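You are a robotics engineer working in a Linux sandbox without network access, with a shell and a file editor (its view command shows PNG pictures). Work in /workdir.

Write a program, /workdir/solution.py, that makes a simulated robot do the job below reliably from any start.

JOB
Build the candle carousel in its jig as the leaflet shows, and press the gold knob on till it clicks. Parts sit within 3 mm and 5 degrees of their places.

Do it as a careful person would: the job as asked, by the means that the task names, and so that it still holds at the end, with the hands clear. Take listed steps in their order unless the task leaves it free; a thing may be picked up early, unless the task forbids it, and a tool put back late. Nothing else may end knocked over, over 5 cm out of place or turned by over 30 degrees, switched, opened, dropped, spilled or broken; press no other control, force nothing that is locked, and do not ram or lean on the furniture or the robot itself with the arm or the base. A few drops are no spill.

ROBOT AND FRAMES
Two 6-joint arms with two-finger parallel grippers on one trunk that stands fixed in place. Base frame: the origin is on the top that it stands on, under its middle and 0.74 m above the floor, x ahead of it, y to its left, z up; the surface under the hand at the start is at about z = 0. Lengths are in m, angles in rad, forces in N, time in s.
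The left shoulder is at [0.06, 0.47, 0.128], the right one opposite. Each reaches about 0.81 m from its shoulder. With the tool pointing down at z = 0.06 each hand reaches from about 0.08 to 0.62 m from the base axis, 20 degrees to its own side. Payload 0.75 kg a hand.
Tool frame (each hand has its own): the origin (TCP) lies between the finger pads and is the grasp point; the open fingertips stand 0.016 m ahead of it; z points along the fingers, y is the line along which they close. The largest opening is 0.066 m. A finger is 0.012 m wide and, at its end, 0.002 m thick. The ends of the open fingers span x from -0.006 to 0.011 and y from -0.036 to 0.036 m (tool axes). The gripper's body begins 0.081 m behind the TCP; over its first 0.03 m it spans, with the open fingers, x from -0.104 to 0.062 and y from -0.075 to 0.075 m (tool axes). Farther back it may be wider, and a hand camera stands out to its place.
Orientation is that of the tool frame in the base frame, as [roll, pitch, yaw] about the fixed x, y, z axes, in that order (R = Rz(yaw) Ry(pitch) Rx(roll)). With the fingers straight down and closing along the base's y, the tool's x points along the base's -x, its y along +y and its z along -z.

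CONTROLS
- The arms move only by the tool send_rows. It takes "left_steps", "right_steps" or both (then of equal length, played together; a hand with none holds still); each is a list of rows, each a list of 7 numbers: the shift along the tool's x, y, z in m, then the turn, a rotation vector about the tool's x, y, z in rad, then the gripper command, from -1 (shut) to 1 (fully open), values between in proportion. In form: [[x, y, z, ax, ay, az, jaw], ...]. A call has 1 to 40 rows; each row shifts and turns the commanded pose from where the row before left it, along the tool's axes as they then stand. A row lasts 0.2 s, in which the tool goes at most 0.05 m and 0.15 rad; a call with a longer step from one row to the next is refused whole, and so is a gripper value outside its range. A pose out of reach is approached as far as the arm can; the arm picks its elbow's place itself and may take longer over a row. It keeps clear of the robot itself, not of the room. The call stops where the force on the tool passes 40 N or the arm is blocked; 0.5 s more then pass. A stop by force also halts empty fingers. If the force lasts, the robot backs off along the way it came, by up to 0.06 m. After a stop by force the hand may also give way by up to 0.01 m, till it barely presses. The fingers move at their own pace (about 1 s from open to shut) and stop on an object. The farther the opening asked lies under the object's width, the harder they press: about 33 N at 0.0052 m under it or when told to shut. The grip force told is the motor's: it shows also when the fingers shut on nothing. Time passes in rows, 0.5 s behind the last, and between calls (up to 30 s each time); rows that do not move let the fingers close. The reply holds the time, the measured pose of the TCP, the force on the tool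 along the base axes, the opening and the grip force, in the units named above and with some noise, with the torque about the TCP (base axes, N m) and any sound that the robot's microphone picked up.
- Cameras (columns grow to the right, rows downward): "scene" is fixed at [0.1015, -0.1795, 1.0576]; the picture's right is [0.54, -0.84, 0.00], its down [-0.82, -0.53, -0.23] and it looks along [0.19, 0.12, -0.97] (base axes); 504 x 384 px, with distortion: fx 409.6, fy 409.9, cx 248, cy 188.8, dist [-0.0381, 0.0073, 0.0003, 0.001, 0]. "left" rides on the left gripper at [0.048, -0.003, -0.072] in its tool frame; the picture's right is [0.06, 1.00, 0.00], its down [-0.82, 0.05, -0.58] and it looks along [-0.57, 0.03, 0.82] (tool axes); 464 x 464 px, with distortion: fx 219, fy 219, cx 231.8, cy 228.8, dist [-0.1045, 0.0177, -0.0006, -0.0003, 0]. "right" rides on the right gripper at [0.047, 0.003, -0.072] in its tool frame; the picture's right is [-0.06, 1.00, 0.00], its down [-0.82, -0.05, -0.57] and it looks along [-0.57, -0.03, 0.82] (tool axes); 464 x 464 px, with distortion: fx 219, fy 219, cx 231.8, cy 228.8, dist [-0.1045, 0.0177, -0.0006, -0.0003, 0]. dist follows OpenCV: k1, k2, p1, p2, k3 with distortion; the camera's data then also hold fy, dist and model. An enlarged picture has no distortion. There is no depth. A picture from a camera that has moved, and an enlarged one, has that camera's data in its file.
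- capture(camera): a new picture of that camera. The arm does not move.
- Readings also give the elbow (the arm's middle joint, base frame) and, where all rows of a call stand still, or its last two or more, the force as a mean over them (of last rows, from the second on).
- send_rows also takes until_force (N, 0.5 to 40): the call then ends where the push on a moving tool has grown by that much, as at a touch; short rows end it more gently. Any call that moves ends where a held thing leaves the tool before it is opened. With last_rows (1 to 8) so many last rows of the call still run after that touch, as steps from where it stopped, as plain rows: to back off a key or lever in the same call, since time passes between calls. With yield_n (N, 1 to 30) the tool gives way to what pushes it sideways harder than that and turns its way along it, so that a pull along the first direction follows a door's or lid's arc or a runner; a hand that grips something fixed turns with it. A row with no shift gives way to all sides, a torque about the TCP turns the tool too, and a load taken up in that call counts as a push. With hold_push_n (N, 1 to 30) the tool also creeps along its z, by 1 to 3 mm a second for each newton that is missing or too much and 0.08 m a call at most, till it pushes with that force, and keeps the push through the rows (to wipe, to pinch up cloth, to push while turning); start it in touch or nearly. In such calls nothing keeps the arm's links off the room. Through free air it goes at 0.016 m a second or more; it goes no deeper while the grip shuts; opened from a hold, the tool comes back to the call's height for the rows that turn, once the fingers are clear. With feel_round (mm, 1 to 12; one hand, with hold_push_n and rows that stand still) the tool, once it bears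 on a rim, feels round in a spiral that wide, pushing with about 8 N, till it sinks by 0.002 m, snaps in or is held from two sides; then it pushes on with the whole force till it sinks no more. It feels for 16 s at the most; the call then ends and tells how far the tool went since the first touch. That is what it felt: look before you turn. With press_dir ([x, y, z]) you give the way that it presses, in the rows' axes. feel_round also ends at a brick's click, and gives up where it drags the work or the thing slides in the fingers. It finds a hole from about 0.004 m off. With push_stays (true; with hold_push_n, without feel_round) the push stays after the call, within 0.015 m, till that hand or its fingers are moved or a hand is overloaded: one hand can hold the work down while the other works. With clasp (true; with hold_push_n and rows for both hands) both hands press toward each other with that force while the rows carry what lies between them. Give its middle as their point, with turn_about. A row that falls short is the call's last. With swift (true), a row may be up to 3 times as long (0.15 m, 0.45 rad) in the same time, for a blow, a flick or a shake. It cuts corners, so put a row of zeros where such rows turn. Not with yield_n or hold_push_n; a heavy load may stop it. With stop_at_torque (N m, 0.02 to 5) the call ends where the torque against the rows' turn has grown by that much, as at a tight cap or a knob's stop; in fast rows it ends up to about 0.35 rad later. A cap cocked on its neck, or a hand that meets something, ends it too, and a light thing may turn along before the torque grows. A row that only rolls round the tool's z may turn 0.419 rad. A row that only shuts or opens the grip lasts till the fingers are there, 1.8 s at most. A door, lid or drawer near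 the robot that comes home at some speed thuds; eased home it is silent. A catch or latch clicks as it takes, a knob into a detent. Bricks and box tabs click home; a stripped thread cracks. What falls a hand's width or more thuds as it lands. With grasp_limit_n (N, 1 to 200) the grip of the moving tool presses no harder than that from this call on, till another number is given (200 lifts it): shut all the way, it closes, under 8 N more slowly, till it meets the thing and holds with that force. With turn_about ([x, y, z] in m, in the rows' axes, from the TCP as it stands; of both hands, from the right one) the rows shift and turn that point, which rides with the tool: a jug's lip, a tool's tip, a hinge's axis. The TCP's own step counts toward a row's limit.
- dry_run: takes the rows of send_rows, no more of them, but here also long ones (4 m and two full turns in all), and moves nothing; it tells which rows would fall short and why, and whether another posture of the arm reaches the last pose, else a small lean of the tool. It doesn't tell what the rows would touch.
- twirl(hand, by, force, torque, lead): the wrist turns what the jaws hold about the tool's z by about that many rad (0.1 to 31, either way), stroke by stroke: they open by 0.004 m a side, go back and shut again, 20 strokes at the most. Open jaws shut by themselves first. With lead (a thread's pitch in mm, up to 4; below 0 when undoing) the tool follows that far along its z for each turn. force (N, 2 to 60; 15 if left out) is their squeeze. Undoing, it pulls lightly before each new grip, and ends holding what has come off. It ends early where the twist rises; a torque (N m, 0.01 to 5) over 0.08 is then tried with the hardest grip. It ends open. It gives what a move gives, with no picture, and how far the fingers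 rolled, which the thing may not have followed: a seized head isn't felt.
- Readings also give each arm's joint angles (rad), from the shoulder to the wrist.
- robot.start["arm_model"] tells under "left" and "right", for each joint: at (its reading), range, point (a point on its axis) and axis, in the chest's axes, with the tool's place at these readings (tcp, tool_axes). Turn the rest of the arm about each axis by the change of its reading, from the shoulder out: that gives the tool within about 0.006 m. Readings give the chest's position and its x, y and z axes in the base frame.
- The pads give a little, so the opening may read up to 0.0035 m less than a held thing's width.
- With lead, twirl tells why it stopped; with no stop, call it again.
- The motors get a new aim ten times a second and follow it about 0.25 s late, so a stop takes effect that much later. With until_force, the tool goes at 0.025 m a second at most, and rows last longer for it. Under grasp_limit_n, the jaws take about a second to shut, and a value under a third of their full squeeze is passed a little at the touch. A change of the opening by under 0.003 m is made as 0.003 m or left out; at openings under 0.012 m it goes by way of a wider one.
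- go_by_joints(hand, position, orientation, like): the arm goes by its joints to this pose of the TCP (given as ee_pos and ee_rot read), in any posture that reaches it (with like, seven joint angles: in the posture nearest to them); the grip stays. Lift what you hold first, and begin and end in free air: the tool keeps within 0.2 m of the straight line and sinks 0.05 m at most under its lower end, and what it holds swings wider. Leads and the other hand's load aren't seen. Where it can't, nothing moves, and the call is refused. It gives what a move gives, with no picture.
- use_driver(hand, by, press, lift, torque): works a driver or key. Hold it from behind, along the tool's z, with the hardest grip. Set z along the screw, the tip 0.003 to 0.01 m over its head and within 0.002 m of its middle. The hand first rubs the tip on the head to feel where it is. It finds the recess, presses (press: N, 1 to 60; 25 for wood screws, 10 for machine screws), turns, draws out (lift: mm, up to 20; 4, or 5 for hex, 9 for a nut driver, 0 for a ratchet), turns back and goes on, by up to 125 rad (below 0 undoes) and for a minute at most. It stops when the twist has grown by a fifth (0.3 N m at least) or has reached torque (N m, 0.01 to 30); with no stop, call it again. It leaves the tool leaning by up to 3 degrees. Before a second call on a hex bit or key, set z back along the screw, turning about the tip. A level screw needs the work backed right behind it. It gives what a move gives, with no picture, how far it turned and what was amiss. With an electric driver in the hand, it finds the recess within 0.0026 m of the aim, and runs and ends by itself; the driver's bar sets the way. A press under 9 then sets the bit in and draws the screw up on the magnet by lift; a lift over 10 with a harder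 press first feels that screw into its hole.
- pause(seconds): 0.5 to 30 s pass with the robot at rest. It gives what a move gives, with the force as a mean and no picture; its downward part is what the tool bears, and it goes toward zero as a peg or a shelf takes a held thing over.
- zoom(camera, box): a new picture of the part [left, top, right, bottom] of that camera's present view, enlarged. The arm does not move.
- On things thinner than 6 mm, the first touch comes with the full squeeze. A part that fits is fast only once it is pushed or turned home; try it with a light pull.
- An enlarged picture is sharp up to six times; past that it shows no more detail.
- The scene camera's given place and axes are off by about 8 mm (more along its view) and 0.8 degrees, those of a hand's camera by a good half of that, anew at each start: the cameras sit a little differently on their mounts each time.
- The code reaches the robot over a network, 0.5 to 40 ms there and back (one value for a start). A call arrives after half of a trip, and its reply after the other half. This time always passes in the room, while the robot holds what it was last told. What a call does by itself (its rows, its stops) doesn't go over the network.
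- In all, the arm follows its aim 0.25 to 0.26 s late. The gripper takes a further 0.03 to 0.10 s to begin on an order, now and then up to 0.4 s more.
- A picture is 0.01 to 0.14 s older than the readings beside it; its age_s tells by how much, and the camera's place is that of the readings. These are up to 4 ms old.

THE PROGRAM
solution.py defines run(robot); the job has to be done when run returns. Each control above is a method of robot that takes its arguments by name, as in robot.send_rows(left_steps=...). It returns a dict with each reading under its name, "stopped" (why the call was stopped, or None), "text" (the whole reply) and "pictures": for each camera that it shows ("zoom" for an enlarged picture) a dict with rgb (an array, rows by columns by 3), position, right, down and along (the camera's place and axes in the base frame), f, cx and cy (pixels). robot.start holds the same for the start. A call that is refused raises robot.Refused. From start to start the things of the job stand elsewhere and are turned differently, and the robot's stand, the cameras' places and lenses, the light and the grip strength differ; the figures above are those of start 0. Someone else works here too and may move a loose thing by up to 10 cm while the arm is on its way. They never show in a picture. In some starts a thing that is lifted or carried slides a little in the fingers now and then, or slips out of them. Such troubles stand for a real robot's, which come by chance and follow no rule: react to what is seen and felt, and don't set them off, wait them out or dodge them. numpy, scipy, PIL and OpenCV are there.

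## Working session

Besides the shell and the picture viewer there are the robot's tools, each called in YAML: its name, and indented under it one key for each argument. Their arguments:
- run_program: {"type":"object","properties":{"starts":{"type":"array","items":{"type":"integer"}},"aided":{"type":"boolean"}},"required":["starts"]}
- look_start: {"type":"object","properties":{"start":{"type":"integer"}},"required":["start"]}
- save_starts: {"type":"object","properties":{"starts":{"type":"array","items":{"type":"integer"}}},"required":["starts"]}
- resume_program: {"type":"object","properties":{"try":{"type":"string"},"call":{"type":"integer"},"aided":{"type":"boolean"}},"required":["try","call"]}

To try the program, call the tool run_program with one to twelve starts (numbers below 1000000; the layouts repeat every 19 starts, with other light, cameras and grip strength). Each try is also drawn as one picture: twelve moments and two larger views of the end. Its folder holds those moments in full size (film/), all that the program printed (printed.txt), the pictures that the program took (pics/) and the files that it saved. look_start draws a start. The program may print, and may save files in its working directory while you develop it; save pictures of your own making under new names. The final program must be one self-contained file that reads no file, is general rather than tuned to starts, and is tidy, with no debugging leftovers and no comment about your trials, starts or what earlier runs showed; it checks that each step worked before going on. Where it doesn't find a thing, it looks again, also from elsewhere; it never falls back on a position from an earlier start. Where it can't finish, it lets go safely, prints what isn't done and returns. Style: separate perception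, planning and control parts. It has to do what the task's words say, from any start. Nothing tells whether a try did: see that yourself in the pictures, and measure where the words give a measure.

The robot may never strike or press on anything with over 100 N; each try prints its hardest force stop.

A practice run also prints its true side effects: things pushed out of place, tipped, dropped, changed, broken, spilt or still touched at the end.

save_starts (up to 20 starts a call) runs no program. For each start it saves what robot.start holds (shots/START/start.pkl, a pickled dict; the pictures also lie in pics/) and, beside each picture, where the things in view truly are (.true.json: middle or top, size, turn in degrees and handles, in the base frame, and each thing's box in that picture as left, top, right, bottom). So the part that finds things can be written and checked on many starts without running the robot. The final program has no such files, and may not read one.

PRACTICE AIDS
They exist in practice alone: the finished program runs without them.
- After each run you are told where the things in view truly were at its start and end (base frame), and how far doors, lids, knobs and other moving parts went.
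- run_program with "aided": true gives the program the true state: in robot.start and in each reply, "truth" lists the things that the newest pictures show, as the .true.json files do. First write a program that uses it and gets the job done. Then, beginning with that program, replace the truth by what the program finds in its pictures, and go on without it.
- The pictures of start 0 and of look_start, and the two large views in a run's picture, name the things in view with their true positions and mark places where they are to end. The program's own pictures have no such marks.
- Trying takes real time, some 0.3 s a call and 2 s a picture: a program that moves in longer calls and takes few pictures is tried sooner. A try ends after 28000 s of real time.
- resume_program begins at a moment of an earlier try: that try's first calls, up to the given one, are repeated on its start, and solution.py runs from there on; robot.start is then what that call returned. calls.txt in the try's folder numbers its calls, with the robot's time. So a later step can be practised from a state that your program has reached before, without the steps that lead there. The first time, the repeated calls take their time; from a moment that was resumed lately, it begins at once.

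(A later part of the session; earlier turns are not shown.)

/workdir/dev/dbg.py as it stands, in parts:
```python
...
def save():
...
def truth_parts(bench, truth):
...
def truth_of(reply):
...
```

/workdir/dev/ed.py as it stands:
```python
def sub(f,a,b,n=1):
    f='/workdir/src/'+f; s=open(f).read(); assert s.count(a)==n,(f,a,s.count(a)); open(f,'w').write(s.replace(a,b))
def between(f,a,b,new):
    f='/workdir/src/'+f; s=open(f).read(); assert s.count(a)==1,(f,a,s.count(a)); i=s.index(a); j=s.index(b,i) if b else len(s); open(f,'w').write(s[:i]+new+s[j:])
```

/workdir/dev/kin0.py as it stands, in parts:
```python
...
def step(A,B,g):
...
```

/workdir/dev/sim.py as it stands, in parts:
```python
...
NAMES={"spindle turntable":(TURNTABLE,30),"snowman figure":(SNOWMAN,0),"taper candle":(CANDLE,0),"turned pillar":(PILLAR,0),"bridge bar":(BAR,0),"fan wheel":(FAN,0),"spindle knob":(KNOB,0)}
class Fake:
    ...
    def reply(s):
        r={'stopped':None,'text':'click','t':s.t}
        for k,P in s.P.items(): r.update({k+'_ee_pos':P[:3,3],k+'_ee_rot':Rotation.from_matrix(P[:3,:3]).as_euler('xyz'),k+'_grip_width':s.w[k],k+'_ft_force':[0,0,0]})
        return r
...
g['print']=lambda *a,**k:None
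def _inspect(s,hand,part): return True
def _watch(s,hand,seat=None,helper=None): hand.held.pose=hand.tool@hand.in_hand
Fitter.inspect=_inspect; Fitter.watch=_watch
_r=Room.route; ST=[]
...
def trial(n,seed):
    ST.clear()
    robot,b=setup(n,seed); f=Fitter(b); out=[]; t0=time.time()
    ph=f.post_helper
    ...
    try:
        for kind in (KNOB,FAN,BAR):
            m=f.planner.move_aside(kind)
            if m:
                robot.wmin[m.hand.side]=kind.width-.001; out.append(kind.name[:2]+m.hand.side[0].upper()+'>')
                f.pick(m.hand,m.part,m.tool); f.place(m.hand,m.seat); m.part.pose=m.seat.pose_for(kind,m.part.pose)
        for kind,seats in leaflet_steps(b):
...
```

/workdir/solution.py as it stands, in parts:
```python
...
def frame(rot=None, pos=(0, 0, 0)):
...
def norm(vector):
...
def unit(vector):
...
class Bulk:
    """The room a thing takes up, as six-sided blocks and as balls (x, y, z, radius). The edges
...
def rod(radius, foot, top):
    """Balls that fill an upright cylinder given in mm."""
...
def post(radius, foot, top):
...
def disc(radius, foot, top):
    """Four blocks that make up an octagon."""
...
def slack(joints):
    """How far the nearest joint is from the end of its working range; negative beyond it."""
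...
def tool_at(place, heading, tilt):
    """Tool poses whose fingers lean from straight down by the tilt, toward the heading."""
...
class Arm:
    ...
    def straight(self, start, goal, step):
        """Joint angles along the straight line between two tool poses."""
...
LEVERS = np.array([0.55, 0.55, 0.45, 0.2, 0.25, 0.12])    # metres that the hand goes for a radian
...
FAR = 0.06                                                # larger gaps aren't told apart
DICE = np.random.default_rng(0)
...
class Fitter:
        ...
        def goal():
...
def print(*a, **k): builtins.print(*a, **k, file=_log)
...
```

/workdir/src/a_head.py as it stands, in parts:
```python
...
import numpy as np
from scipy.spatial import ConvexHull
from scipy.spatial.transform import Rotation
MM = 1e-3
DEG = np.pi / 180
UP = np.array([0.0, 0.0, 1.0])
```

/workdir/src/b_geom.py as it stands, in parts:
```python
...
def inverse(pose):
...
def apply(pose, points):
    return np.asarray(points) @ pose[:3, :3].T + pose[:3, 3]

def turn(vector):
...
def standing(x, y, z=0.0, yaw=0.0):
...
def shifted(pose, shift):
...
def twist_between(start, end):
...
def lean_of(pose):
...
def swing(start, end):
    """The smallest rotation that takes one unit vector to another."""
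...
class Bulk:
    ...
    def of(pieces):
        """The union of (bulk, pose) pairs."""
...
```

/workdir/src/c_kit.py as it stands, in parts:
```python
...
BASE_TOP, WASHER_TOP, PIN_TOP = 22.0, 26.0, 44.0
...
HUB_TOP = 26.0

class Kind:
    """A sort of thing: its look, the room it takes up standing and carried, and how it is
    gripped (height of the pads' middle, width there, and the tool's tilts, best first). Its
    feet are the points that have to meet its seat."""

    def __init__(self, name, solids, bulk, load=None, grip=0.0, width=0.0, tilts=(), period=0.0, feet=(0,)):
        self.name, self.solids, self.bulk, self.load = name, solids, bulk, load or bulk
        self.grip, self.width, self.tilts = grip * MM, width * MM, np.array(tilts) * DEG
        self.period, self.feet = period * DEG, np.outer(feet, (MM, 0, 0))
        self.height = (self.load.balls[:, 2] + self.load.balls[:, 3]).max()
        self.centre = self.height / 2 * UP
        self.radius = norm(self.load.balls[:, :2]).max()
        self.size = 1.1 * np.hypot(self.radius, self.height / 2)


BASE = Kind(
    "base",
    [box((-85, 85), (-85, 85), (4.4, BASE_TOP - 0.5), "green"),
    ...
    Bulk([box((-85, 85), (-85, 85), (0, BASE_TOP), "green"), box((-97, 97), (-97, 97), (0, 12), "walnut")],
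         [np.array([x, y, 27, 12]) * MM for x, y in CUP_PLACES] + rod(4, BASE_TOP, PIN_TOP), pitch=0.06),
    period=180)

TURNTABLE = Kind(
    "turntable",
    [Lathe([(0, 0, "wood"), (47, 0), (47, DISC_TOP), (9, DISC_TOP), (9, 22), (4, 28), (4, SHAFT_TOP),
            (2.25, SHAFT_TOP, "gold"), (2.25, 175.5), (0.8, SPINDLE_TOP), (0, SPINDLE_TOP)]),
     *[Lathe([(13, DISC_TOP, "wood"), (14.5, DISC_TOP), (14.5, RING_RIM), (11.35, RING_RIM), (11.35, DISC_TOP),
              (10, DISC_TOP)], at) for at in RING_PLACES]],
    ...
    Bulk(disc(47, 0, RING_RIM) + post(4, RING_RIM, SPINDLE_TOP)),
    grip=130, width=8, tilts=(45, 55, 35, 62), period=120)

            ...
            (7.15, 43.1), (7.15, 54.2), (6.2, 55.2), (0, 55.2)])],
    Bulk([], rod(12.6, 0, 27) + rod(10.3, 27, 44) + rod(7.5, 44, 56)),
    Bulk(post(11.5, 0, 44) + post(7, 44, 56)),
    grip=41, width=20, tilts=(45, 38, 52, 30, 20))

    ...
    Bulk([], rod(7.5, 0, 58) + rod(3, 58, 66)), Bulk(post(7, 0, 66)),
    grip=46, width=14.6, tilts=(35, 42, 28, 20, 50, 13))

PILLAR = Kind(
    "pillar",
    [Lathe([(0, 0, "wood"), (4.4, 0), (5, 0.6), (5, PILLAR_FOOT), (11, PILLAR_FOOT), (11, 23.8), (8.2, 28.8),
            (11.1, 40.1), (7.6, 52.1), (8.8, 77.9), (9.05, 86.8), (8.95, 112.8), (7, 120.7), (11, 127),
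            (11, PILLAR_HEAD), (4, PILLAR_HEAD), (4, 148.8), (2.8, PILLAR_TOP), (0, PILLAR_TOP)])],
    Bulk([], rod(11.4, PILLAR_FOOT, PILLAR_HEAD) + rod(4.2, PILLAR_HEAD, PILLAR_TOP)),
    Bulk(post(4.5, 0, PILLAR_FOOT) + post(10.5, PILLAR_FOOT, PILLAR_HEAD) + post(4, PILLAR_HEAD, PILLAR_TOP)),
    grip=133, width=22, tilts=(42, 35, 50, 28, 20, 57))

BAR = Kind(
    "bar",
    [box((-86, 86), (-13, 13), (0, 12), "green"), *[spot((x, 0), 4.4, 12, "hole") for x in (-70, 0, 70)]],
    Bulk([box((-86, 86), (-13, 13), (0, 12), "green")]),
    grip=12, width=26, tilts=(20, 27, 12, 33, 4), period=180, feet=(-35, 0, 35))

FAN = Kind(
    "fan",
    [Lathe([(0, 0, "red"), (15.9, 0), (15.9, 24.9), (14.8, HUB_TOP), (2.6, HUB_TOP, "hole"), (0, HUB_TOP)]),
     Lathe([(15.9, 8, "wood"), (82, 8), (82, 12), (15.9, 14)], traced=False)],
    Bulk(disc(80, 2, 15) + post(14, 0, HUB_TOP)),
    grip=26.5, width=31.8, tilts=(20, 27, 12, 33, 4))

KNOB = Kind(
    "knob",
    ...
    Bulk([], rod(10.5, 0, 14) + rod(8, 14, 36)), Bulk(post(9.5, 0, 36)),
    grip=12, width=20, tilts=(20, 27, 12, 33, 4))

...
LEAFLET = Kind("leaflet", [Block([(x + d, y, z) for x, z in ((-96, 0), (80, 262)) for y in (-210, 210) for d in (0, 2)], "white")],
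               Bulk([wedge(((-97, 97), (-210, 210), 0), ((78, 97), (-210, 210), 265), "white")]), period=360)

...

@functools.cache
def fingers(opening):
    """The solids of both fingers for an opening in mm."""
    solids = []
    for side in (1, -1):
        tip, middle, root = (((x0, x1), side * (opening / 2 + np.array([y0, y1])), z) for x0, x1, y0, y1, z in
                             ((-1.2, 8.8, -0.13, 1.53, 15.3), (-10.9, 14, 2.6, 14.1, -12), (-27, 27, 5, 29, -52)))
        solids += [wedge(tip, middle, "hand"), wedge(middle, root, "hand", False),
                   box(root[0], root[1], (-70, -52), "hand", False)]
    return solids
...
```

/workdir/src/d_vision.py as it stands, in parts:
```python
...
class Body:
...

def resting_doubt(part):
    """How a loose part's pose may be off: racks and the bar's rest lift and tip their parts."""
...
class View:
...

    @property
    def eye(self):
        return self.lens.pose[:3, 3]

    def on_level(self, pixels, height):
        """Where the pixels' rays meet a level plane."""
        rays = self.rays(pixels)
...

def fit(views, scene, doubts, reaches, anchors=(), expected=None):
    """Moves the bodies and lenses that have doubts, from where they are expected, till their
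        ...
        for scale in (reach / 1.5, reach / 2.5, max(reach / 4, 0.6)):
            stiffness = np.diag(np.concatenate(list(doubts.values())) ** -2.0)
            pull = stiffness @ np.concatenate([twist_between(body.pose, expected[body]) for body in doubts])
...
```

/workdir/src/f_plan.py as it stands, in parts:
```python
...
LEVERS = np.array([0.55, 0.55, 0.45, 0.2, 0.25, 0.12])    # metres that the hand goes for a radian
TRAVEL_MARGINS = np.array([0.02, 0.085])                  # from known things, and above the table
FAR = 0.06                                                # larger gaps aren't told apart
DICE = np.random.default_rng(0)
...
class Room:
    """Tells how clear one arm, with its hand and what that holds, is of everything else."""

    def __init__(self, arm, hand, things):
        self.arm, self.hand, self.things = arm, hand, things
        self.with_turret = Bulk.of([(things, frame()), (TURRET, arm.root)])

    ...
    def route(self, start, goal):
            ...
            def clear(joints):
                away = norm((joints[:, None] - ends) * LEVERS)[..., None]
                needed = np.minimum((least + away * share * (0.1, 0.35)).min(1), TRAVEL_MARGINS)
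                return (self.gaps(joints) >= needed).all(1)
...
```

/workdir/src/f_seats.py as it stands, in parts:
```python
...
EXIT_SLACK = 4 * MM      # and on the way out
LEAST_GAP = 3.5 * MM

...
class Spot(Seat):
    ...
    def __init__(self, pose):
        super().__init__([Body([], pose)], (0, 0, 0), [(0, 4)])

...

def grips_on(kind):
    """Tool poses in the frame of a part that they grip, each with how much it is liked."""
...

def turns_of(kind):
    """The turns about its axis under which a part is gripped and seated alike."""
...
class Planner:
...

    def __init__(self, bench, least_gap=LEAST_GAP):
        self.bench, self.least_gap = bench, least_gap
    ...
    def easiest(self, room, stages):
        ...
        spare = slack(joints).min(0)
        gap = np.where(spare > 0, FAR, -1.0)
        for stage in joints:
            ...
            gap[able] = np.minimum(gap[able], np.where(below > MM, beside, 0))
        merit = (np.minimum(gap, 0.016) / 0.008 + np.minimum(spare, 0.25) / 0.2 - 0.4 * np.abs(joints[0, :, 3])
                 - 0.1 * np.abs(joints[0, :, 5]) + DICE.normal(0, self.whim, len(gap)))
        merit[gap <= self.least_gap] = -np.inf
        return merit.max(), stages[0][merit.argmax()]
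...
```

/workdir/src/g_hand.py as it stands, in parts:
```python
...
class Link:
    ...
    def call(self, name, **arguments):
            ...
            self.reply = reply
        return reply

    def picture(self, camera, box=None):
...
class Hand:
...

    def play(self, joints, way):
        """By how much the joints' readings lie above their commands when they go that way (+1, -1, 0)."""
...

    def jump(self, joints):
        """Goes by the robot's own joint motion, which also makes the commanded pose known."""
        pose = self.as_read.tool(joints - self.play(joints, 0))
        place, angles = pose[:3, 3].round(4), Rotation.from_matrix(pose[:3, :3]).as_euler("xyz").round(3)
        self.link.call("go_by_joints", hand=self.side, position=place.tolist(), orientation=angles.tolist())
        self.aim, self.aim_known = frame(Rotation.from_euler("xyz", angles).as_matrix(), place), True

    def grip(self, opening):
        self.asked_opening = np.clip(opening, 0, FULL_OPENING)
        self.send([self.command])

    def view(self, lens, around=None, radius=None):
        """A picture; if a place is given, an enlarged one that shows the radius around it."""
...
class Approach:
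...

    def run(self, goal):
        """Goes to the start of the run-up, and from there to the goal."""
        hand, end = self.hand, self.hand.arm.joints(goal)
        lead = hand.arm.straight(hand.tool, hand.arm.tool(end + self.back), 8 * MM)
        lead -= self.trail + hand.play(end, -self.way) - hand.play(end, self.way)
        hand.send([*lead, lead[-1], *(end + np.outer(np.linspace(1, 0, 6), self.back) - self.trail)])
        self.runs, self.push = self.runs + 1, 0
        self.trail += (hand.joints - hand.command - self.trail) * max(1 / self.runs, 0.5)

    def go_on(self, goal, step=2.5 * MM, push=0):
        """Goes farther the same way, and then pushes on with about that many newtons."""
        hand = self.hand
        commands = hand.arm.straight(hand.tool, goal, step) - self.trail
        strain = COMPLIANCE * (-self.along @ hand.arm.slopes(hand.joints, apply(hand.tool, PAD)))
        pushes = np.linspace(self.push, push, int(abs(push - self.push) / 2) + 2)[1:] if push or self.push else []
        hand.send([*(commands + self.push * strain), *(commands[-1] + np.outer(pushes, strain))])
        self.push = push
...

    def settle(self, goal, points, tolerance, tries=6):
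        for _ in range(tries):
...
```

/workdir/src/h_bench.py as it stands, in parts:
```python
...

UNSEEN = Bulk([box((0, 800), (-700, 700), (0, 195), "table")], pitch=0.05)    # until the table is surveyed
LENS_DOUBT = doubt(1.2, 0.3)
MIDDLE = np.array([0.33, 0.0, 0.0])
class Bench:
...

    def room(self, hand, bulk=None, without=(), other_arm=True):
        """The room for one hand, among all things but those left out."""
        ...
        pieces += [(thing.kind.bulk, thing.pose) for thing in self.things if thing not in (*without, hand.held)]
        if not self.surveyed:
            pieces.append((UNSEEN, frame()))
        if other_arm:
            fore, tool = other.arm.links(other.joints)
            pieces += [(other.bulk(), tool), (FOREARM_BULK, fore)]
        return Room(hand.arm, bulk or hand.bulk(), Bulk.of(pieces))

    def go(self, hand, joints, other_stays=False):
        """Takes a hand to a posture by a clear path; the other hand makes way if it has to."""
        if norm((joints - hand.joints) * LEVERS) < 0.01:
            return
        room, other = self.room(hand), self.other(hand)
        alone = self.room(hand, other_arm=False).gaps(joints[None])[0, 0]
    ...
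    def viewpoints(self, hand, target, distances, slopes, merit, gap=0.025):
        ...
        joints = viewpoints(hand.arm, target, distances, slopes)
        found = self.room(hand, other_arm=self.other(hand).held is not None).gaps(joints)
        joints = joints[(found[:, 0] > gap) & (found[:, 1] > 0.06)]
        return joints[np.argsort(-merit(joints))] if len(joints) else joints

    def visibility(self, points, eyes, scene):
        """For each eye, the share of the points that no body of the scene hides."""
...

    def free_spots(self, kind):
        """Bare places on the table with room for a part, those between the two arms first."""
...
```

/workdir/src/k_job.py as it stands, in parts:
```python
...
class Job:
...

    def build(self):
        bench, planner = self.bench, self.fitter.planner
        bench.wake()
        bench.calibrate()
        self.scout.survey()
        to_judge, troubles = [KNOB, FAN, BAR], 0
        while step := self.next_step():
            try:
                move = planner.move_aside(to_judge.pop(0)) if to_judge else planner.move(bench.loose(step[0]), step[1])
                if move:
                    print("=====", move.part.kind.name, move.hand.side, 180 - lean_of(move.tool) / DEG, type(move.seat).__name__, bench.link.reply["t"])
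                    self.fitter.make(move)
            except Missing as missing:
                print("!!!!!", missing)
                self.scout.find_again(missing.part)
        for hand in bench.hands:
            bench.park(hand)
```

View /workdir/out/m.png

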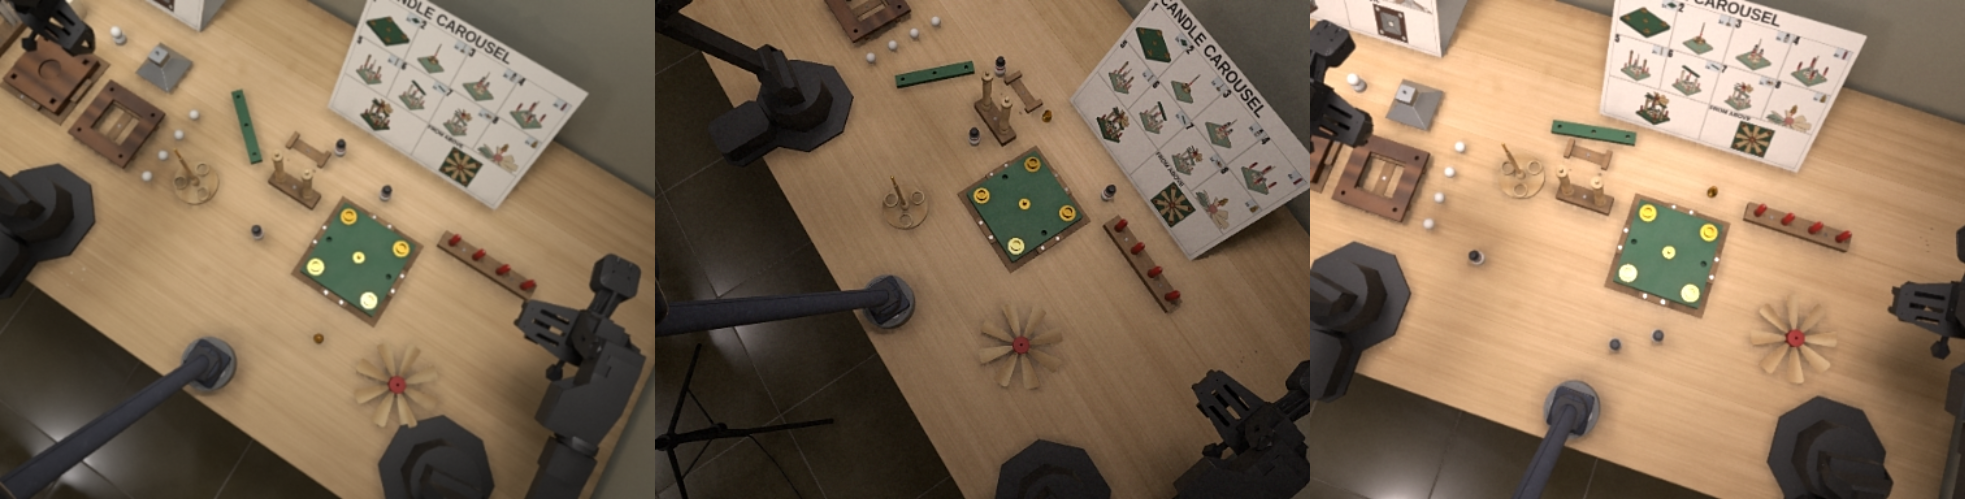

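```bash
cd /workdir && ls -l --time-style=full-iso runs/020_start*/log.txt runs/020_start*/solution.py runs/020_start*/fit001.jpg | awk '{print $7,$9}'; cd dev && python3 - <<'E'
from ed import *
# ---- kinds: several grip heights
between('c_kit.py','class Kind:','BASE = Kind(','''class Kind:
    """A sort of thing: its look, the room it takes up standing and carried, and how it is
    gripped: the heights of the pads' middle and the tool's tilts, both best first, and its
    least and greatest width between the fingers. Its feet are the points that meet its seat."""

    def __init__(self, name, solids, bulk, load=None, heights=(), tilts=(), widths=(0, 0), feet=(0,)):
        self.name, self.solids, self.bulk, self.load = name, solids, bulk, load or bulk
        self.heights, self.tilts = np.array(heights) * MM, np.array(tilts) * DEG
        self.least_width, self.width = np.array(widths) * MM
        self.feet = np.outer(feet, (MM, 0, 0))
        self.height = (self.load.balls[:, 2] + self.load.balls[:, 3]).max()
        self.centre = self.height / 2 * UP
        self.radius = norm(self.load.balls[:, :2]).max()
        self.size = 1.1 * np.hypot(self.radius, self.height / 2)


''')
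sub('c_kit.py',''' + rod(4, BASE_TOP, PIN_TOP), pitch=0.06),
    period=180)''',''' + rod(4, BASE_TOP, PIN_TOP), pitch=0.06))''')
sub('c_kit.py','grip=130, width=8, tilts=(45, 55, 35, 62), period=120)','heights=(118,), tilts=(45, 55, 35, 62), widths=(8, 8))')
sub('c_kit.py','grip=41, width=20, tilts=(45, 38, 52, 30, 20))','heights=(35, 43), tilts=(45, 38, 52, 30, 20), widths=(18, 21))')
sub('c_kit.py','grip=46, width=14.6, tilts=(35, 42, 28, 20, 50, 13))','heights=(38, 48), tilts=(35, 42, 28, 20, 50, 13), widths=(15, 15))')
sub('c_kit.py','grip=133, width=22, tilts=(42, 35, 50, 28, 20, 57))','heights=(106, 133), tilts=(42, 50, 35, 57, 28), widths=(18, 22))')
sub('c_kit.py','grip=12, width=26, tilts=(20, 27, 12, 33, 4), period=180, feet=(-35, 0, 35))','heights=(12,), tilts=(20, 27, 12, 33, 4), widths=(26, 26), feet=(-70, 0, 70))')
sub('c_kit.py','grip=26.5, width=31.8, tilts=(20, 27, 12, 33, 4))','heights=(26.5,), tilts=(20, 27, 12, 33, 4), widths=(32, 32))')
sub('c_kit.py','Bulk(disc(80, 2, 15) + post(14, 0, HUB_TOP)),','Bulk(disc(80, 2, 15) + post(12, 0, HUB_TOP - 4)), Bulk(disc(80, 2, 15) + post(14, 0, HUB_TOP)),')
sub('c_kit.py','grip=12, width=20, tilts=(20, 27, 12, 33, 4))','heights=(12,), tilts=(20, 27, 12, 33, 4), widths=(20, 20))')
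sub('c_kit.py','"white")]), period=360)','"white")]))')
sub('c_kit.py','rod(12.6, 0, 27) + rod(10.3, 27, 44)','rod(12.9, 0, 27) + rod(10.5, 27, 44)')

# ---- vision: full stiffness, search over poses
sub('d_vision.py','''def resting_doubt(part):''','''def firmness(doubts, axes=np.eye(3)):
    """The inverse covariance of a pose whose doubts hold along the given axes."""
    axes = np.kron(np.eye(2), axes)
    return doubts if doubts.ndim == 2 else axes @ np.diag(doubts ** -2.0) @ axes.T


def resting_doubt(part):''')
sub('d_vision.py','stiffness = np.diag(np.concatenate(list(doubts.values())) ** -2.0)','stiffness = block_diag(*map(firmness, doubts.values()))')
sub('a_head.py','from scipy.spatial import ConvexHull','from scipy.linalg import block_diag\nfrom scipy.spatial import ConvexHull')
sub('d_vision.py','''def fit(views, scene''','''def likelihoods(views, part, poses, scene, blur):
    """For poses near the part's own: the share of its edges that the views would bear out."""
    total, worth = np.zeros(len(poses)), 3.0
    for view in views:
        trace = Trace(view, part, scene)
        if len(trace.points):
            trace.keep(np.linspace(0, len(trace.points) - 1, min(len(trace.points), 240)).astype(int))
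            points = np.einsum("mij,nj->nmi", poses[:, :3, :3], trace.points) + poses[:, :3, 3]
            total += trace.agreement(view.project(points)[0] - trace.pixels[:, None], blur) * trace.worth().sum()
            worth += trace.worth().sum()
    return total / worth


def fit(views, scene''')

# ---- planner
between('f_seats.py','def grips_on(kind):','def turns_of','''@functools.cache
def grips_on(kind):
    """Tool poses in the frame of a part that they grip, each with how much it is liked."""
    shifts = (0, -25 * MM, 25 * MM) if kind is BAR else (0,)
    return [(tool_at((shift, 0, height), 0.0, tilt) @ frame(pos=-PAD), -0.3 * rank - 0.6 * level - 20 * abs(shift))
            for rank, tilt in enumerate(kind.tilts) for level, height in enumerate(kind.heights) for shift in shifts]


''')
between('f_seats.py','    def __init__(self, bench, least_gap=LEAST_GAP):','    def room(self','''    def __init__(self, bench, least_gap=LEAST_GAP, least_slack=0.03):
        self.bench, self.least_gap, self.least_slack = bench, least_gap, least_slack
        self.whim = 0.0    # how much chance has a say; raised when a plan has failed

''')
sub('f_seats.py','gap = np.where(spare > 0, FAR, -1.0)','gap = np.where(spare > self.least_slack, FAR, -1.0)')
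sub('f_seats.py','''        merit = (np.minimum(gap, 0.016) / 0.008 + np.minimum(spare, 0.25) / 0.2 - 0.4 * np.abs(joints[0, :, 3])
                 - 0.1 * np.abs(joints[0, :, 5]) + DICE.normal(0, self.whim, len(gap)))
''','''        merit = (np.minimum(gap, 0.016) / 0.008 + np.minimum(spare, 0.25) / 0.2 + np.minimum(joints[0, :, 2] - 1, 0) / 0.4
                 - np.abs(joints[0, :, 3:]) @ (0.4, 0, 0.1) + DICE.normal(0, self.whim, len(gap)))
''')
sub('f_seats.py','LEAST_GAP = 3.5 * MM','LEAST_GAP = 4 * MM')

# ---- hand
between('g_hand.py','''    def jump(self, joints):''','''    def grip(self''','''    def jump(self, joints):
        """Goes by the robot's own joint motion, which also makes the commanded pose known."""
        pose = self.as_read.tool(joints - self.play(joints, 0))
        place, angles = pose[:3, 3].round(4), Rotation.from_matrix(pose[:3, :3]).as_euler("xyz").round(3)
        self.link.call("go_by_joints", hand=self.side, position=place.tolist(), orientation=angles.tolist(),
                       like=list(self.link.reply[self.side + "_joint angles"]))
        self.aim, self.aim_known = frame(Rotation.from_euler("xyz", angles).as_matrix(), place), True

''')
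between('g_hand.py','''    def run(self, goal):''','''    def go_on''','''    def run(self, goal):
        """Goes to the start of the run-up, and from there to the goal; tells whether it got there."""
        hand, end = self.hand, self.hand.arm.joints(goal)
        if slack(end) < -0.15:
            raise Trouble(f"the {hand.side} arm doesn't reach")
        lead = hand.arm.straight(hand.tool, hand.arm.tool(end + self.back), 8 * MM)
        lead -= self.trail + hand.play(end, -self.way) - hand.play(end, self.way)
        hand.send([*lead, lead[-1], *(end + np.outer(np.linspace(1, 0, 6), self.back) - self.trail)])
        self.push = 0
        if self.runs and (hand.tool[:3, 3] - goal[:3, 3]) @ self.along > 3.5 * MM:
            return False
        self.runs += 1
        self.trail += (hand.joints - hand.command - self.trail) * max(1 / self.runs, 0.5)
        return True

''')
between('g_hand.py','''    def settle(self''',None,'''    def settle(self, goal, points, tolerance, tries=5):
        """Repeats the run till the points are near enough; stops if the way is barred or the grip changes."""
        opening = self.hand.opening
        for _ in range(tries):
            if not self.run(goal) or abs(self.hand.opening - opening) > MM or self.miss(goal, points) < tolerance:
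                break
''')
sub('g_hand.py','''    def play(self, joints, way):''','''    @property
    def load(self):
        """How hard the tool is pushed upward."""
        return self.link.reply[self.side + "_ft_force"][2]

    def play(self, joints, way):''')

# ---- bench
between('h_bench.py','    def visibility(self','    def free_spots','''    def visibility(self, hand, joints, points, scene):
        """For each posture, the share of the points that the camera shows, clear of the scene
        and of its own open fingers."""
        tools, mount = hand.arm.tool(joints), hand.arm.mount
        eyes, seen = (tools @ mount)[:, :3, 3], []
        for point in points:
            rays = unit(np.einsum("nji,nj->ni", tools[:, :3, :3], point - eyes))
            blocked = [np.isfinite(solid.cast(mount[:3, 3], rays)[0]) for solid in fingers(FULL_OPENING / MM)]
            seen.append((rays @ mount[:3, 2] > np.cos(43 * DEG)) & ~np.any(blocked, 0)
                        & (cast(scene, point, unit(eyes - point))[0] > norm(eyes - point)))
        return np.mean(seen, 0)

''')
sub('h_bench.py','''        if norm((joints - hand.joints) * LEVERS) < 0.01:
            return
''','''        if not hand.aim_known:
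            hand.jump(hand.joints)
        if norm((joints - hand.joints) * LEVERS) < 0.01:
            return
''')
E
python3 - <<'E'
import pickle
s=pickle.load(open('/workdir/shots/0/start.pkl','rb')); print([k for k in s]); print(s['pictures']['left'].keys())
E
grep -h "go_by\|zoom" /workdir/runs/020_start7/calls.txt | head -4; tail -3 /workdir/runs/020_start7/calls.txt
```

```text
04:37:05.124768289 runs/020_start0/fit001.jpg
04:58:25.480841573 runs/020_start0/log.txt
04:36:58.877844031 runs/020_start0/solution.py
04:37:06.258945806 runs/020_start5/fit001.jpg
04:47:33.172870868 runs/020_start5/log.txt
04:36:58.954423070 runs/020_start5/solution.py
04:37:05.510567292 runs/020_start7/fit001.jpg
04:56:23.056847071 runs/020_start7/log.txt
04:36:58.467431824 runs/020_start7/solution.py
['stopped', 'text', 't', 'left_ee_pos', 'left_ee_rot', 'left_ft_force', 'left_torque', 'left_grip_width', 'left_grasp_force', 'left_joint angles', 'left_elbow', 'right_ee_pos', 'right_ee_rot', 'right_ft_force', 'right_torque', 'right_grip_width', 'right_grasp_force', 'right_joint angles', 'right_elbow', 'chest position', 'chest axes', 'pictures', 'arm_model']
dict_keys(['position', 'right', 'down', 'along', 'f', 'cx', 'cy', 'fy', 'dist', 'model', 'age_s', 'rgb'])
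2 2.9 s go_by_joints
4 6.0 s go_by_joints
9 13.2 s zoom
10 13.4 s zoom
928 960.9 s zoom
929 960.9 s zoom
930 960.9 s zoom
```

```bash
cd /workdir && cat > src/j_fit.py <<'E'
# ======================================================================================
# Assembly: taking one part to its seat
# ======================================================================================

IN_HAND = doubt(4, (0.6, 3, 0.6))    # in the tool's axes: a held part can turn only about the pads
SET_DOWN = doubt(3, (3, 3, 5))
SEATED = {TURNTABLE: doubt((0.4, 0.4, 0.3), (0.3, 0.3, 5)), PILLAR: doubt(0.3, 0.15)}
SLIDES = [(drop, angle) for drop in np.arange(-4, 27) * MM for angle in np.arange(-12, 13, 2) * DEG]
RUN_UP = 14 * MM
SEEN = 0.35    # the least support of a part that counts as seen


def squared(kind, in_hand):
    """A part's pose in the tool frame, turned so that its sides lie flat against the pads."""
    across = in_hand[1, :3]
    flat = unit(across * ((0, 1, 0) if kind is BAR else (1, 1, 0)))
    rot = in_hand[:3, :3] @ swing(flat, across)
    return frame(rot, PAD - rot @ apply(inverse(in_hand), PAD))


class Fitter:
    """Picks parts up and sets them into their seats, checking each move by eye."""

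    def __init__(self, bench):
        self.bench = bench
        self.planner = Planner(bench, least_gap=MM, least_slack=-0.1)

    def make(self, move):
        self.pick(move.hand, move.part, move.tool)
        self.place(move.hand, move.seat)

    def inspect(self, hand, part, reach):
        """Fits a loose part, which may be off by the reach, in the hand's pictures."""
        bench, kind, lens, before = self.bench, part.kind, hand.lens(), part.pose
        views = [bench.view(hand, lens), bench.view(hand, lens, apply(before, kind.centre), kind.size + reach)]
        part.pose = best_place(views[1], kind, [before], [t for t in bench.things if t is not part], reach)[0]
        doubts = {part: resting_doubt(part)}
        fit(views[:1], bench.things, doubts, (6, 4), expected={part: before})
        fit(views, bench.things, doubts, (6, 4, 3, 2), expected={part: before})
        if part.support < SEEN or norm(apply(part.pose, kind.centre) - apply(before, kind.centre)) > reach:
            part.pose = before
            raise Trouble(f"the {kind.name} isn't where it was")

    def pick(self, hand, part, tool):
        """Grips a loose part and lifts it. The first look is from above its top, as it may have been moved."""
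        bench, kind, planned = self.bench, part.kind, part.pose

        def goal():
            return part.aligned(planned) @ inverse(planned) @ tool

        hand.asked_opening = min(kind.width + 2 * ENTRY_SLACK, FULL_OPENING)
        rise = max(kind.height + 25 * MM - backed(tool, APPROACH)[2, 3], 25 * MM)
        bench.go(hand, hand.arm.joints(raised(backed(tool, APPROACH), rise)))
        self.inspect(hand, part, 10 * MM)
        hand.line(backed(goal(), APPROACH))
        approach = Approach(hand, goal(), -RUN_UP * tool[:3, 2])
        self.inspect(hand, part, 6 * MM)
        for _ in range(2):
            approach.run(backed(goal(), 18 * MM))
        self.inspect(hand, part, 4 * MM)
        for _ in range(4):
            arrived = approach.run(goal())
            miss = np.abs(apply(inverse(goal()) @ hand.tool, PAD) - PAD)
            if not arrived or (miss < np.array([1.5, 1.0, 1.5]) * MM).all():
                break
        print("reached", twist_between(goal(), hand.tool) / doubt(1, 1))
        if norm(miss) > 4 * MM:
            raise Trouble(f"the fingers don't get round the {kind.name}")
        hand.relax()
        hand.grip(0.0)
        print("gripped", kind.name, hand.side, hand.opening)
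        if not kind.least_width - 3.5 * MM < hand.opening < kind.width + 1.5 * MM:
            raise Trouble(f"the grip on the {kind.name} is wrong")
        hand.held, hand.in_hand = part, inverse(hand.tool) @ part.pose
        self.lift(hand)
        self.watch(hand)

    def lift(self, hand):
        """Raises the held part straight up till it is clear of what it stood in or on."""
        room, heights = self.bench.room(hand, other_arm=False), lift_of(hand.held.kind) + np.arange(6) * 8 * MM
        joints = hand.arm.joints(np.array([raised(hand.tool, height) for height in heights]))
        clear = np.minimum(room.gaps(joints)[:, 0], 6 * MM) - (slack(joints) < -0.1)
        hand.line(raised(hand.tool, heights[clear.argmax()]), 8 * MM)

    def views_of(self, part, hands):
        """Whole pictures from the hands, and enlarged ones of the part's feet."""
        bench, kind = self.bench, part.kind
        lenses = {hand: hand.lens() for hand in hands if hand}
        wide = [bench.view(hand, lens) for hand, lens in lenses.items()]
        sights = [(foot + 5 * MM * UP, min(kind.radius, 0.02 if kind is BAR else 0.03) + 0.02) for foot in kind.feet]
        close = []
        for hand, lens in lenses.items():
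            whole = [(kind.centre, kind.size)] if kind.height > 0.05 and hand is not hands[0] else []
            close += [bench.view(hand, lens, apply(part.pose, point), radius) for point, radius in sights + whole]
        return wide, close

    def observe(self, part, hands, seat, doubts, expected, guesses):
        """Fits a part in the hands' pictures, starting from the likeliest of the guesses. At a
        seat, the cameras' places and what carries the seat are fitted along with it."""
        bench = self.bench
        wide, close = self.views_of(part, hands)
        doubts, expected, anchors = {part: doubts}, {part: expected}, []
        if seat and not isinstance(seat, Spot):
            anchors = [bench.base]
            for view in wide:
                doubts[view.lens], expected[view.lens] = LENS_DOUBT, view.lens.pose
            for carrier in bench.seated(TURNTABLE) + bench.seated(PILLAR):
                if carrier in seat.carriers or (part.kind is BAR and carrier.kind is TURNTABLE):
                    doubts[carrier] = SEATED[carrier.kind]
                    expected[carrier] = carrier.seat.pose_for(carrier.kind, carrier.pose)
        scores = likelihoods(wide, part, guesses, bench.things, 2.0)
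        steps = norm(apply(guesses, part.kind.centre) - apply(part.pose, part.kind.centre))
        near = steps + 0.05 * norm(twist_between(part.pose, guesses)[:, 3:]) < 3.5 * MM
        if scores.max() > scores[near].max() + 0.06:
            print("slid", twist_between(part.pose, guesses[scores.argmax()]) / doubt(1, 1), scores.max(), scores[near].max())
            expected[part] = guesses[scores.argmax()] @ inverse(part.pose) @ expected[part]
            part.pose = guesses[scores.argmax()]
        fit(wide, bench.things, doubts, (10, 6, 4), anchors, expected)
        fit(wide + close, bench.things, doubts, (6, 4, 3, 2), anchors, expected)
        bench.reseat()
        if seat:
            print("watch", apply(inverse(seat.pose), part.point(0)) / MM, "lean", part.pose[:2, 2] / DEG, np.array(seat.offset(part)) / MM, f"{part.support:.2f}",
                  hands[0].link.reply[hands[0].side + "_ft_force"], hands[0].opening)

    def watch(self, hand, seat=None, helper=None):
        """Finds how the held part sits in the fingers, where it may have slid or turned."""
        part, tool = hand.held, hand.tool
        if hand.empty:
            raise Trouble(f"the {part.kind.name} has slipped out")
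        part.pose, pad = tool @ hand.in_hand, apply(tool, PAD)
        guesses = [frame(turn(angle * tool[:3, 1]), pad - drop * UP) @ shifted(part.pose, -pad) for drop, angle in SLIDES]
        self.observe(part, [hand, helper], seat, firmness(IN_HAND, tool[:3, :3]),
                     tool @ squared(part.kind, hand.in_hand), np.array(guesses))
        if part.support > SEEN:
            hand.in_hand = inverse(tool) @ part.pose

    def post_helper(self, hand, seat):
        """Puts the other hand where its camera sees the seat's mouth from the side; None if it can't."""
        bench, helper, kind = self.bench, self.bench.other(hand), hand.held.kind
        target = apply(seat.pose, seat.gates[-1, 0] * UP)
        own = unit((hand.arm.lens(hand.joints)[:3, 3] - target)[:2])
        around = np.array([(9, 0, 5), (-9, 0, 5), (0, 9, 5), (0, -9, 5), (0, 0, 25), (0, 0, 45)]) * MM
        points = target + ((kind.feet @ seat.pose[:3, :3].T)[:, None] + around).reshape(-1, 3)
        scene = [thing for thing in bench.things if thing is not hand.held] + hand.bodies()

        def merit(joints):
            eyes = helper.arm.lens(joints)[:, :3, 3]
            across = np.abs(unit((eyes - target)[:, :2]) @ (own[1], -own[0]))
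            return (3 * bench.visibility(helper, joints, points, scene) + across - 5 * norm(eyes - target)
                    - unit(eyes - target)[:, 2] - 0.15 * norm((joints - helper.joints) * LEVERS))

        helper.asked_opening = FULL_OPENING
        for joints in bench.viewpoints(helper, target, (0.14, 0.4), (8, 45), merit, gap=0.04)[:3]:
            corners = bench.route(helper, joints)
            if corners is not None:
                helper.travel(corners)
                return helper
        return None

    def holding(self, hand, seat, height):
        """The tool pose that holds the part upright at a height over its seat."""
        return seat.pose_for(hand.held.kind, hand.tool @ hand.in_hand, height) @ inverse(hand.in_hand)

    def place(self, hand, seat):
        """Carries the held part to its seat, lowers it in, lets go and checks that it sits."""
        bench, part, kind = self.bench, hand.held, hand.held.kind
        merit, tool = self.planner.placing(self.planner.room(hand, kind, EXIT_SLACK), kind, seat, inverse(hand.in_hand))
        if merit == -np.inf:
            raise Trouble(f"the {kind.name} can't be seated with this grip")
        bench.go(hand, hand.arm.joints(raised(tool, seat.mouth + HOVER)))
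        part.pose = hand.tool @ hand.in_hand
        helper = None if isinstance(seat, Spot) else self.post_helper(hand, seat)
        self.watch(hand, seat, helper)
        self.lower(hand, seat, helper)
        self.release(hand)
        guesses = np.array([raised(part.pose, height) for height in np.arange(-3, 15) * MM])
        self.observe(part, [hand, helper], seat, SET_DOWN, part.pose, guesses)
        if part.support < SEEN or not (isinstance(seat, Spot) or seat.holds(part)):
            raise Trouble(f"the {kind.name} doesn't sit right")
        if isinstance(seat, Spot):
            part.pose = frame(swing(part.pose[:3, 2], UP) @ part.pose[:3, :3], part.pose[:3, 3] * (1, 1, 0))
        else:
            part.pose, part.seat = seat.pose_for(kind, part.pose), seat

    def release(self, hand):
        hand.relax()
        hand.grip(hand.held.kind.width + 2 * EXIT_SLACK)
        hand.held = None
        hand.line(backed(hand.tool, APPROACH), 8 * MM)

    def lower(self, hand, seat, helper):
        """Lines the part up just above each gate, lowers it through and pushes it home. What is
        done next depends on where the part is seen to be."""
        part, lined, stuck, misses = hand.held, None, False, 0
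        approach = Approach(hand, self.holding(hand, seat, seat.mouth), RUN_UP * UP)
        while misses < 10:
            beside, height = seat.offset(part)
            ahead = [gate for gate in seat.gates if height > gate[0] - 1.5 * MM or beside > 4 * MM]
            if not ahead and not stuck:
                if self.push_home(hand, seat, helper, approach):
                    return
                stuck, misses = True, misses + 2
                continue
            gate, play = ahead[0] if ahead else seat.gates[-1]
            above = self.holding(hand, seat, gate + 3 * MM)
            if lined == gate and beside < play * (1 + misses / 4):
                print("enter", gate / MM)
                approach.go_on(self.holding(hand, seat, max(gate - 4 * MM, 0)))
                lined, misses = None, misses + (gate == seat.gates[-1, 0])
            elif approach.runs and lined is None and height > gate + 1.5 * MM and gate < seat.mouth:
                approach.go_on(above)
                lined = gate
            else:
                approach.settle(above, apply(hand.in_hand, part.kind.feet), 0.7 * play)
                lined, stuck, misses = gate, False, misses + (lined == gate)
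            self.watch(hand, seat, helper)
        raise Trouble(f"the {part.kind.name} doesn't go in")

    def push_home(self, hand, seat, helper, approach):
        """Lowers the part the rest of the way, and tells whether it got there. The knob is
        pressed till it clicks."""
        part = hand.held
        pressed = part.kind is KNOB and not isinstance(seat, Spot)
        hand.heard = ""
        for force in (3, 7, 11, 15, 19, 23, 27) if pressed else (1, 3, 5):
            approach.go_on(self.holding(hand, seat, 0.0), push=force)
            self.watch(hand, seat, helper)
            print("pushed", force, [line for line in hand.heard.split("\n") if "lick" in line or "ound" in line])
            if "click" in hand.heard if pressed else seat.offset(part)[1] < 1.5 * MM:
                return True
        return False
E
cd dev && python3 - <<'E'
from ed import *
sub('b_geom.py','''    return np.asarray(points) @ pose[:3, :3].T + pose[:3, 3]''','''    """Many points under one pose, or one point under many poses."""
    return np.asarray(points) @ np.swapaxes(pose[..., :3, :3], -1, -2) + pose[..., :3, 3]''')
sub('f_seats.py','''        super().__init__([Body([], pose)], (0, 0, 0), [(0, 4)])''','''        super().__init__([Body([], pose)], (0, 0, 0), [(4, 4)])''')
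sub('g_hand.py','''    @property
    def load(self):
        """How hard the tool is pushed upward."""
        return self.link.reply[self.side + "_ft_force"][2]
''','''    @property
    def empty(self):
        return self.opening < 1.5 * MM
''')
# floor instead of the unseen block
sub('f_plan.py','''TRAVEL_MARGINS = np.array([0.02, 0.085])                  # from known things, and above the table
''','''TRAVEL_GAP = 0.02                                         # kept from known things on the way
''')
sub('f_plan.py','''    def __init__(self, arm, hand, things):
        self.arm, self.hand, self.things = arm, hand, things
''','''    def __init__(self, arm, hand, things, floor):
        self.arm, self.hand, self.things, self.floor = arm, hand, things, floor
''')
sub('f_plan.py','''"""Tells how clear one arm, with its hand and what that holds, is of everything else."""''','''"""Tells how clear one arm, with its hand and what that holds, is of everything else. Paths
    keep above the floor, a height that no loose thing reaches."""''')
sub('f_plan.py','.min(1), TRAVEL_MARGINS)','.min(1), (TRAVEL_GAP, self.floor))')
between('h_bench.py','UNSEEN = ','LENS_DOUBT','')
between('h_bench.py','        if not self.surveyed:\n','        if other_arm','')
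between('h_bench.py','        return Room(hand.arm, bulk or','    def view(self','''        tall = not self.surveyed or any(part is not hand.held for part in self.loose(TURNTABLE))
        return Room(hand.arm, bulk or hand.bulk(), Bulk.of(pieces), 0.205 if tall else 0.085)

    def route(self, hand, joints):
        """A clear path for a hand as things stand; or None."""
        if not hand.aim_known:
            hand.jump(hand.joints)
        room = self.room(hand)
        alone = self.room(hand, other_arm=False).gaps(joints[None])[0, 0]
        return room.route(hand.joints, joints) if room.gaps(joints[None])[0, 0] >= min(alone, 0.03) else None

    def go(self, hand, joints):
        """Takes a hand to a posture by a clear path; the other hand makes way if it has to."""
        if norm((joints - hand.joints) * LEVERS) < 0.01:
            return
        corners, other = self.route(hand, joints), self.other(hand)
        if corners is None and norm((other.joints - other.arm.parked()) * LEVERS) > 0.03:
            self.park(other)
            corners = self.route(hand, joints)
        if corners is None:
            raise Trouble(f"no clear way for the {hand.side} arm")
        hand.travel(corners)

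    def park(self, hand):
        if norm((hand.joints - hand.arm.parked()) * LEVERS) > 0.03:
            corners = self.route(hand, hand.arm.parked())
            if corners is None:
                raise Trouble(f"no clear way back for the {hand.side} arm")
            hand.travel(corners)

''')
sub('h_bench.py','''        found = self.room(hand, other_arm=self.other(hand).held is not None).gaps(joints)
        joints = joints[(found[:, 0] > gap) & (found[:, 1] > 0.06)]''','''        room = self.room(hand, other_arm=self.other(hand).held is not None)
        joints = joints[(room.gaps(joints) > (gap, room.floor - 0.02)).all(1)]''')
between('k_job.py','    def build(self):',None,'''    def build(self):
        bench, planner = self.bench, Planner(self.bench)
        bench.wake()
        bench.calibrate()
        self.scout.survey()
        to_judge = [KNOB, FAN, BAR]
        while step := self.next_step():
            try:
                move = planner.move_aside(to_judge.pop(0)) if to_judge else planner.move(bench.loose(step[0]), step[1])
                if move:
                    print("=====", move.part.kind.name, move.hand.side, 180 - lean_of(move.tool) / DEG, (move.tool[2, 3] - move.part.pose[2, 3]) / MM, type(move.seat).__name__, bench.link.reply["t"])
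                    self.fitter.make(move)
            except Trouble as trouble:
                print("!!!!!", trouble)
                if "where it was" not in str(trouble):
                    raise
                self.scout.find_again(move.part)
        for hand in bench.hands:
            bench.park(hand)
''')
E
cat > x3.py <<'E'
def _tiles(b):
    D=[]
    def keep(cam,pic,pose): D.append(dict(cam=cam,pic=pic,pose=pose,joints=[h.joints for h in b.hands]))
    pic=b.link.picture("scene"); keep("scene",pic,lens_in(pic)); wide=View(pic,Body([],lens_in(pic)))
    for c in [b.base.point(0)]+[np.array([x,y,.02]) for x in (.12,.32,.52) for y in np.arange(-.5,.51,.2)]:
        px,d=wide.project(c); half=.16/d*wide.focal[0]*wide.size/wide.size[1]
        if wide.inside(px,-30):
            px=np.clip(px,half,wide.size-half-1); p=b.link.picture("scene",[int(v) for v in np.r_[px-half,px+half]]); keep("scene",p,lens_in(p))
    for h,sg in zip(b.hands,(1,-1)):
        for tgt in ((.2,.3*sg,0),(.48,.3*sg,0),(.3,0,0)):
            tgt=np.array(tgt)
            J=b.viewpoints(h,tgt,(.33,.45),(40,80),lambda j:-2*norm(h.arm.lens(j)[:,:2,3]-tgt[:2])-.3*norm((j-h.joints)*LEVERS))
            b.go(h,J[0]); L=h.lens(); keep(h.side,h.view(L).pic,L.pose); keep(h.side,h.view(L,tgt,.16).pic,L.pose)
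        b.park(h)
    pickle.dump(dict(D=D,base=b.base.pose,arms=[(h.arm.errors,h.arm.given_mount) for h in b.hands],things=[(t.kind.name,t.pose) for t in b.things]),open("survey.pkl","wb"))
def _survey(s):
    b=s.bench; n=len(b.things)
    for cam in ("scene","left","right"): truth_parts(b,truth_of(b.link.call("capture",camera=cam)))
    b.surveyed=False; _tiles(b); b.surveyed=True
    b.things.append(Part(LEAFLET,standing(.65,b.base.pose[1,3]-.02)))
def _again(s,part):
    b=s.bench; b.things.remove(part)
    for h in b.hands: b.park(h)
    truth_parts(b,[t for t in truth_of(b.link.call("capture",camera="scene")) if NAMES.get(t["name"],[0])[0] is part.kind])
Scout.survey,Scout.find_again=_survey,_again
def run(robot):
    j=Job(robot)
    try: j.build(); print("DONE")
    except Exception as e:
        import traceback; print(traceback.format_exc()[-700:])
    finally: save()
E
python3 - <<'E'
s=open('/workdir/dev/sim.py').read()
s=s.replace("k+'_ft_force':[0,0,0]})","k+'_ft_force':[0,0,0],k+'_joint angles':[0]*7})")
s=s.replace('''def _inspect(s,hand,part): return True
def _watch(s,hand,seat=None,helper=None): hand.held.pose=hand.tool@hand.in_hand
Fitter.inspect=_inspect; Fitter.watch=_watch''','''def _inspect(s,hand,part,reach): part.support=1
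def _observe(s,part,*a): part.support=1
Fitter.inspect=_inspect; Fitter.observe=_observe''')
s=s.replace("f=Fitter(b); out=[]","f=Fitter(b); pl=Planner(b); out=[]").replace("f.planner.move","pl.move")
s=s.replace("; m.part.pose=m.seat.pose_for(kind,m.part.pose)","")
s=s.replace("        return r\n    f.post_helper","        return r\n    f.post_helper")
open('/workdir/dev/sim.py','w').write(s)
E
(OMP_NUM_THREADS=1 python3 sim.py 0 2 4 5 > /tmp/b.txt 2>&1 & OMP_NUM_THREADS=1 python3 sim.py 7 9 16 18; wait; cat /tmp/b.txt)
```

```text
7 0 9s 534s r2/0s c3.3/5 knR> FAIL the knob doesn't sit right @place
9 0 8s 540s r2/0s c3.2/5 knL> FAIL the knob doesn't sit right @place
16 0 10s 472s r2/0s c3.1/8 FAIL the knob doesn't sit right @place
18 0 0s 41s r0/0s c3.3/4 FAIL the turntable doesn't sit right @place
0 0 1s 41s r0/0s c4.0/6 FAIL the turntable doesn't sit right @place
2 0 9s 526s r3/0s c3.2/5 FAIL the knob doesn't sit right @place
4 0 3s 170s r1/1s c3.4/6 FAIL the snowman doesn't sit right @place
5 0 8s 515s r2/0s c2.9/4 FAIL the knob doesn't sit right @place
```

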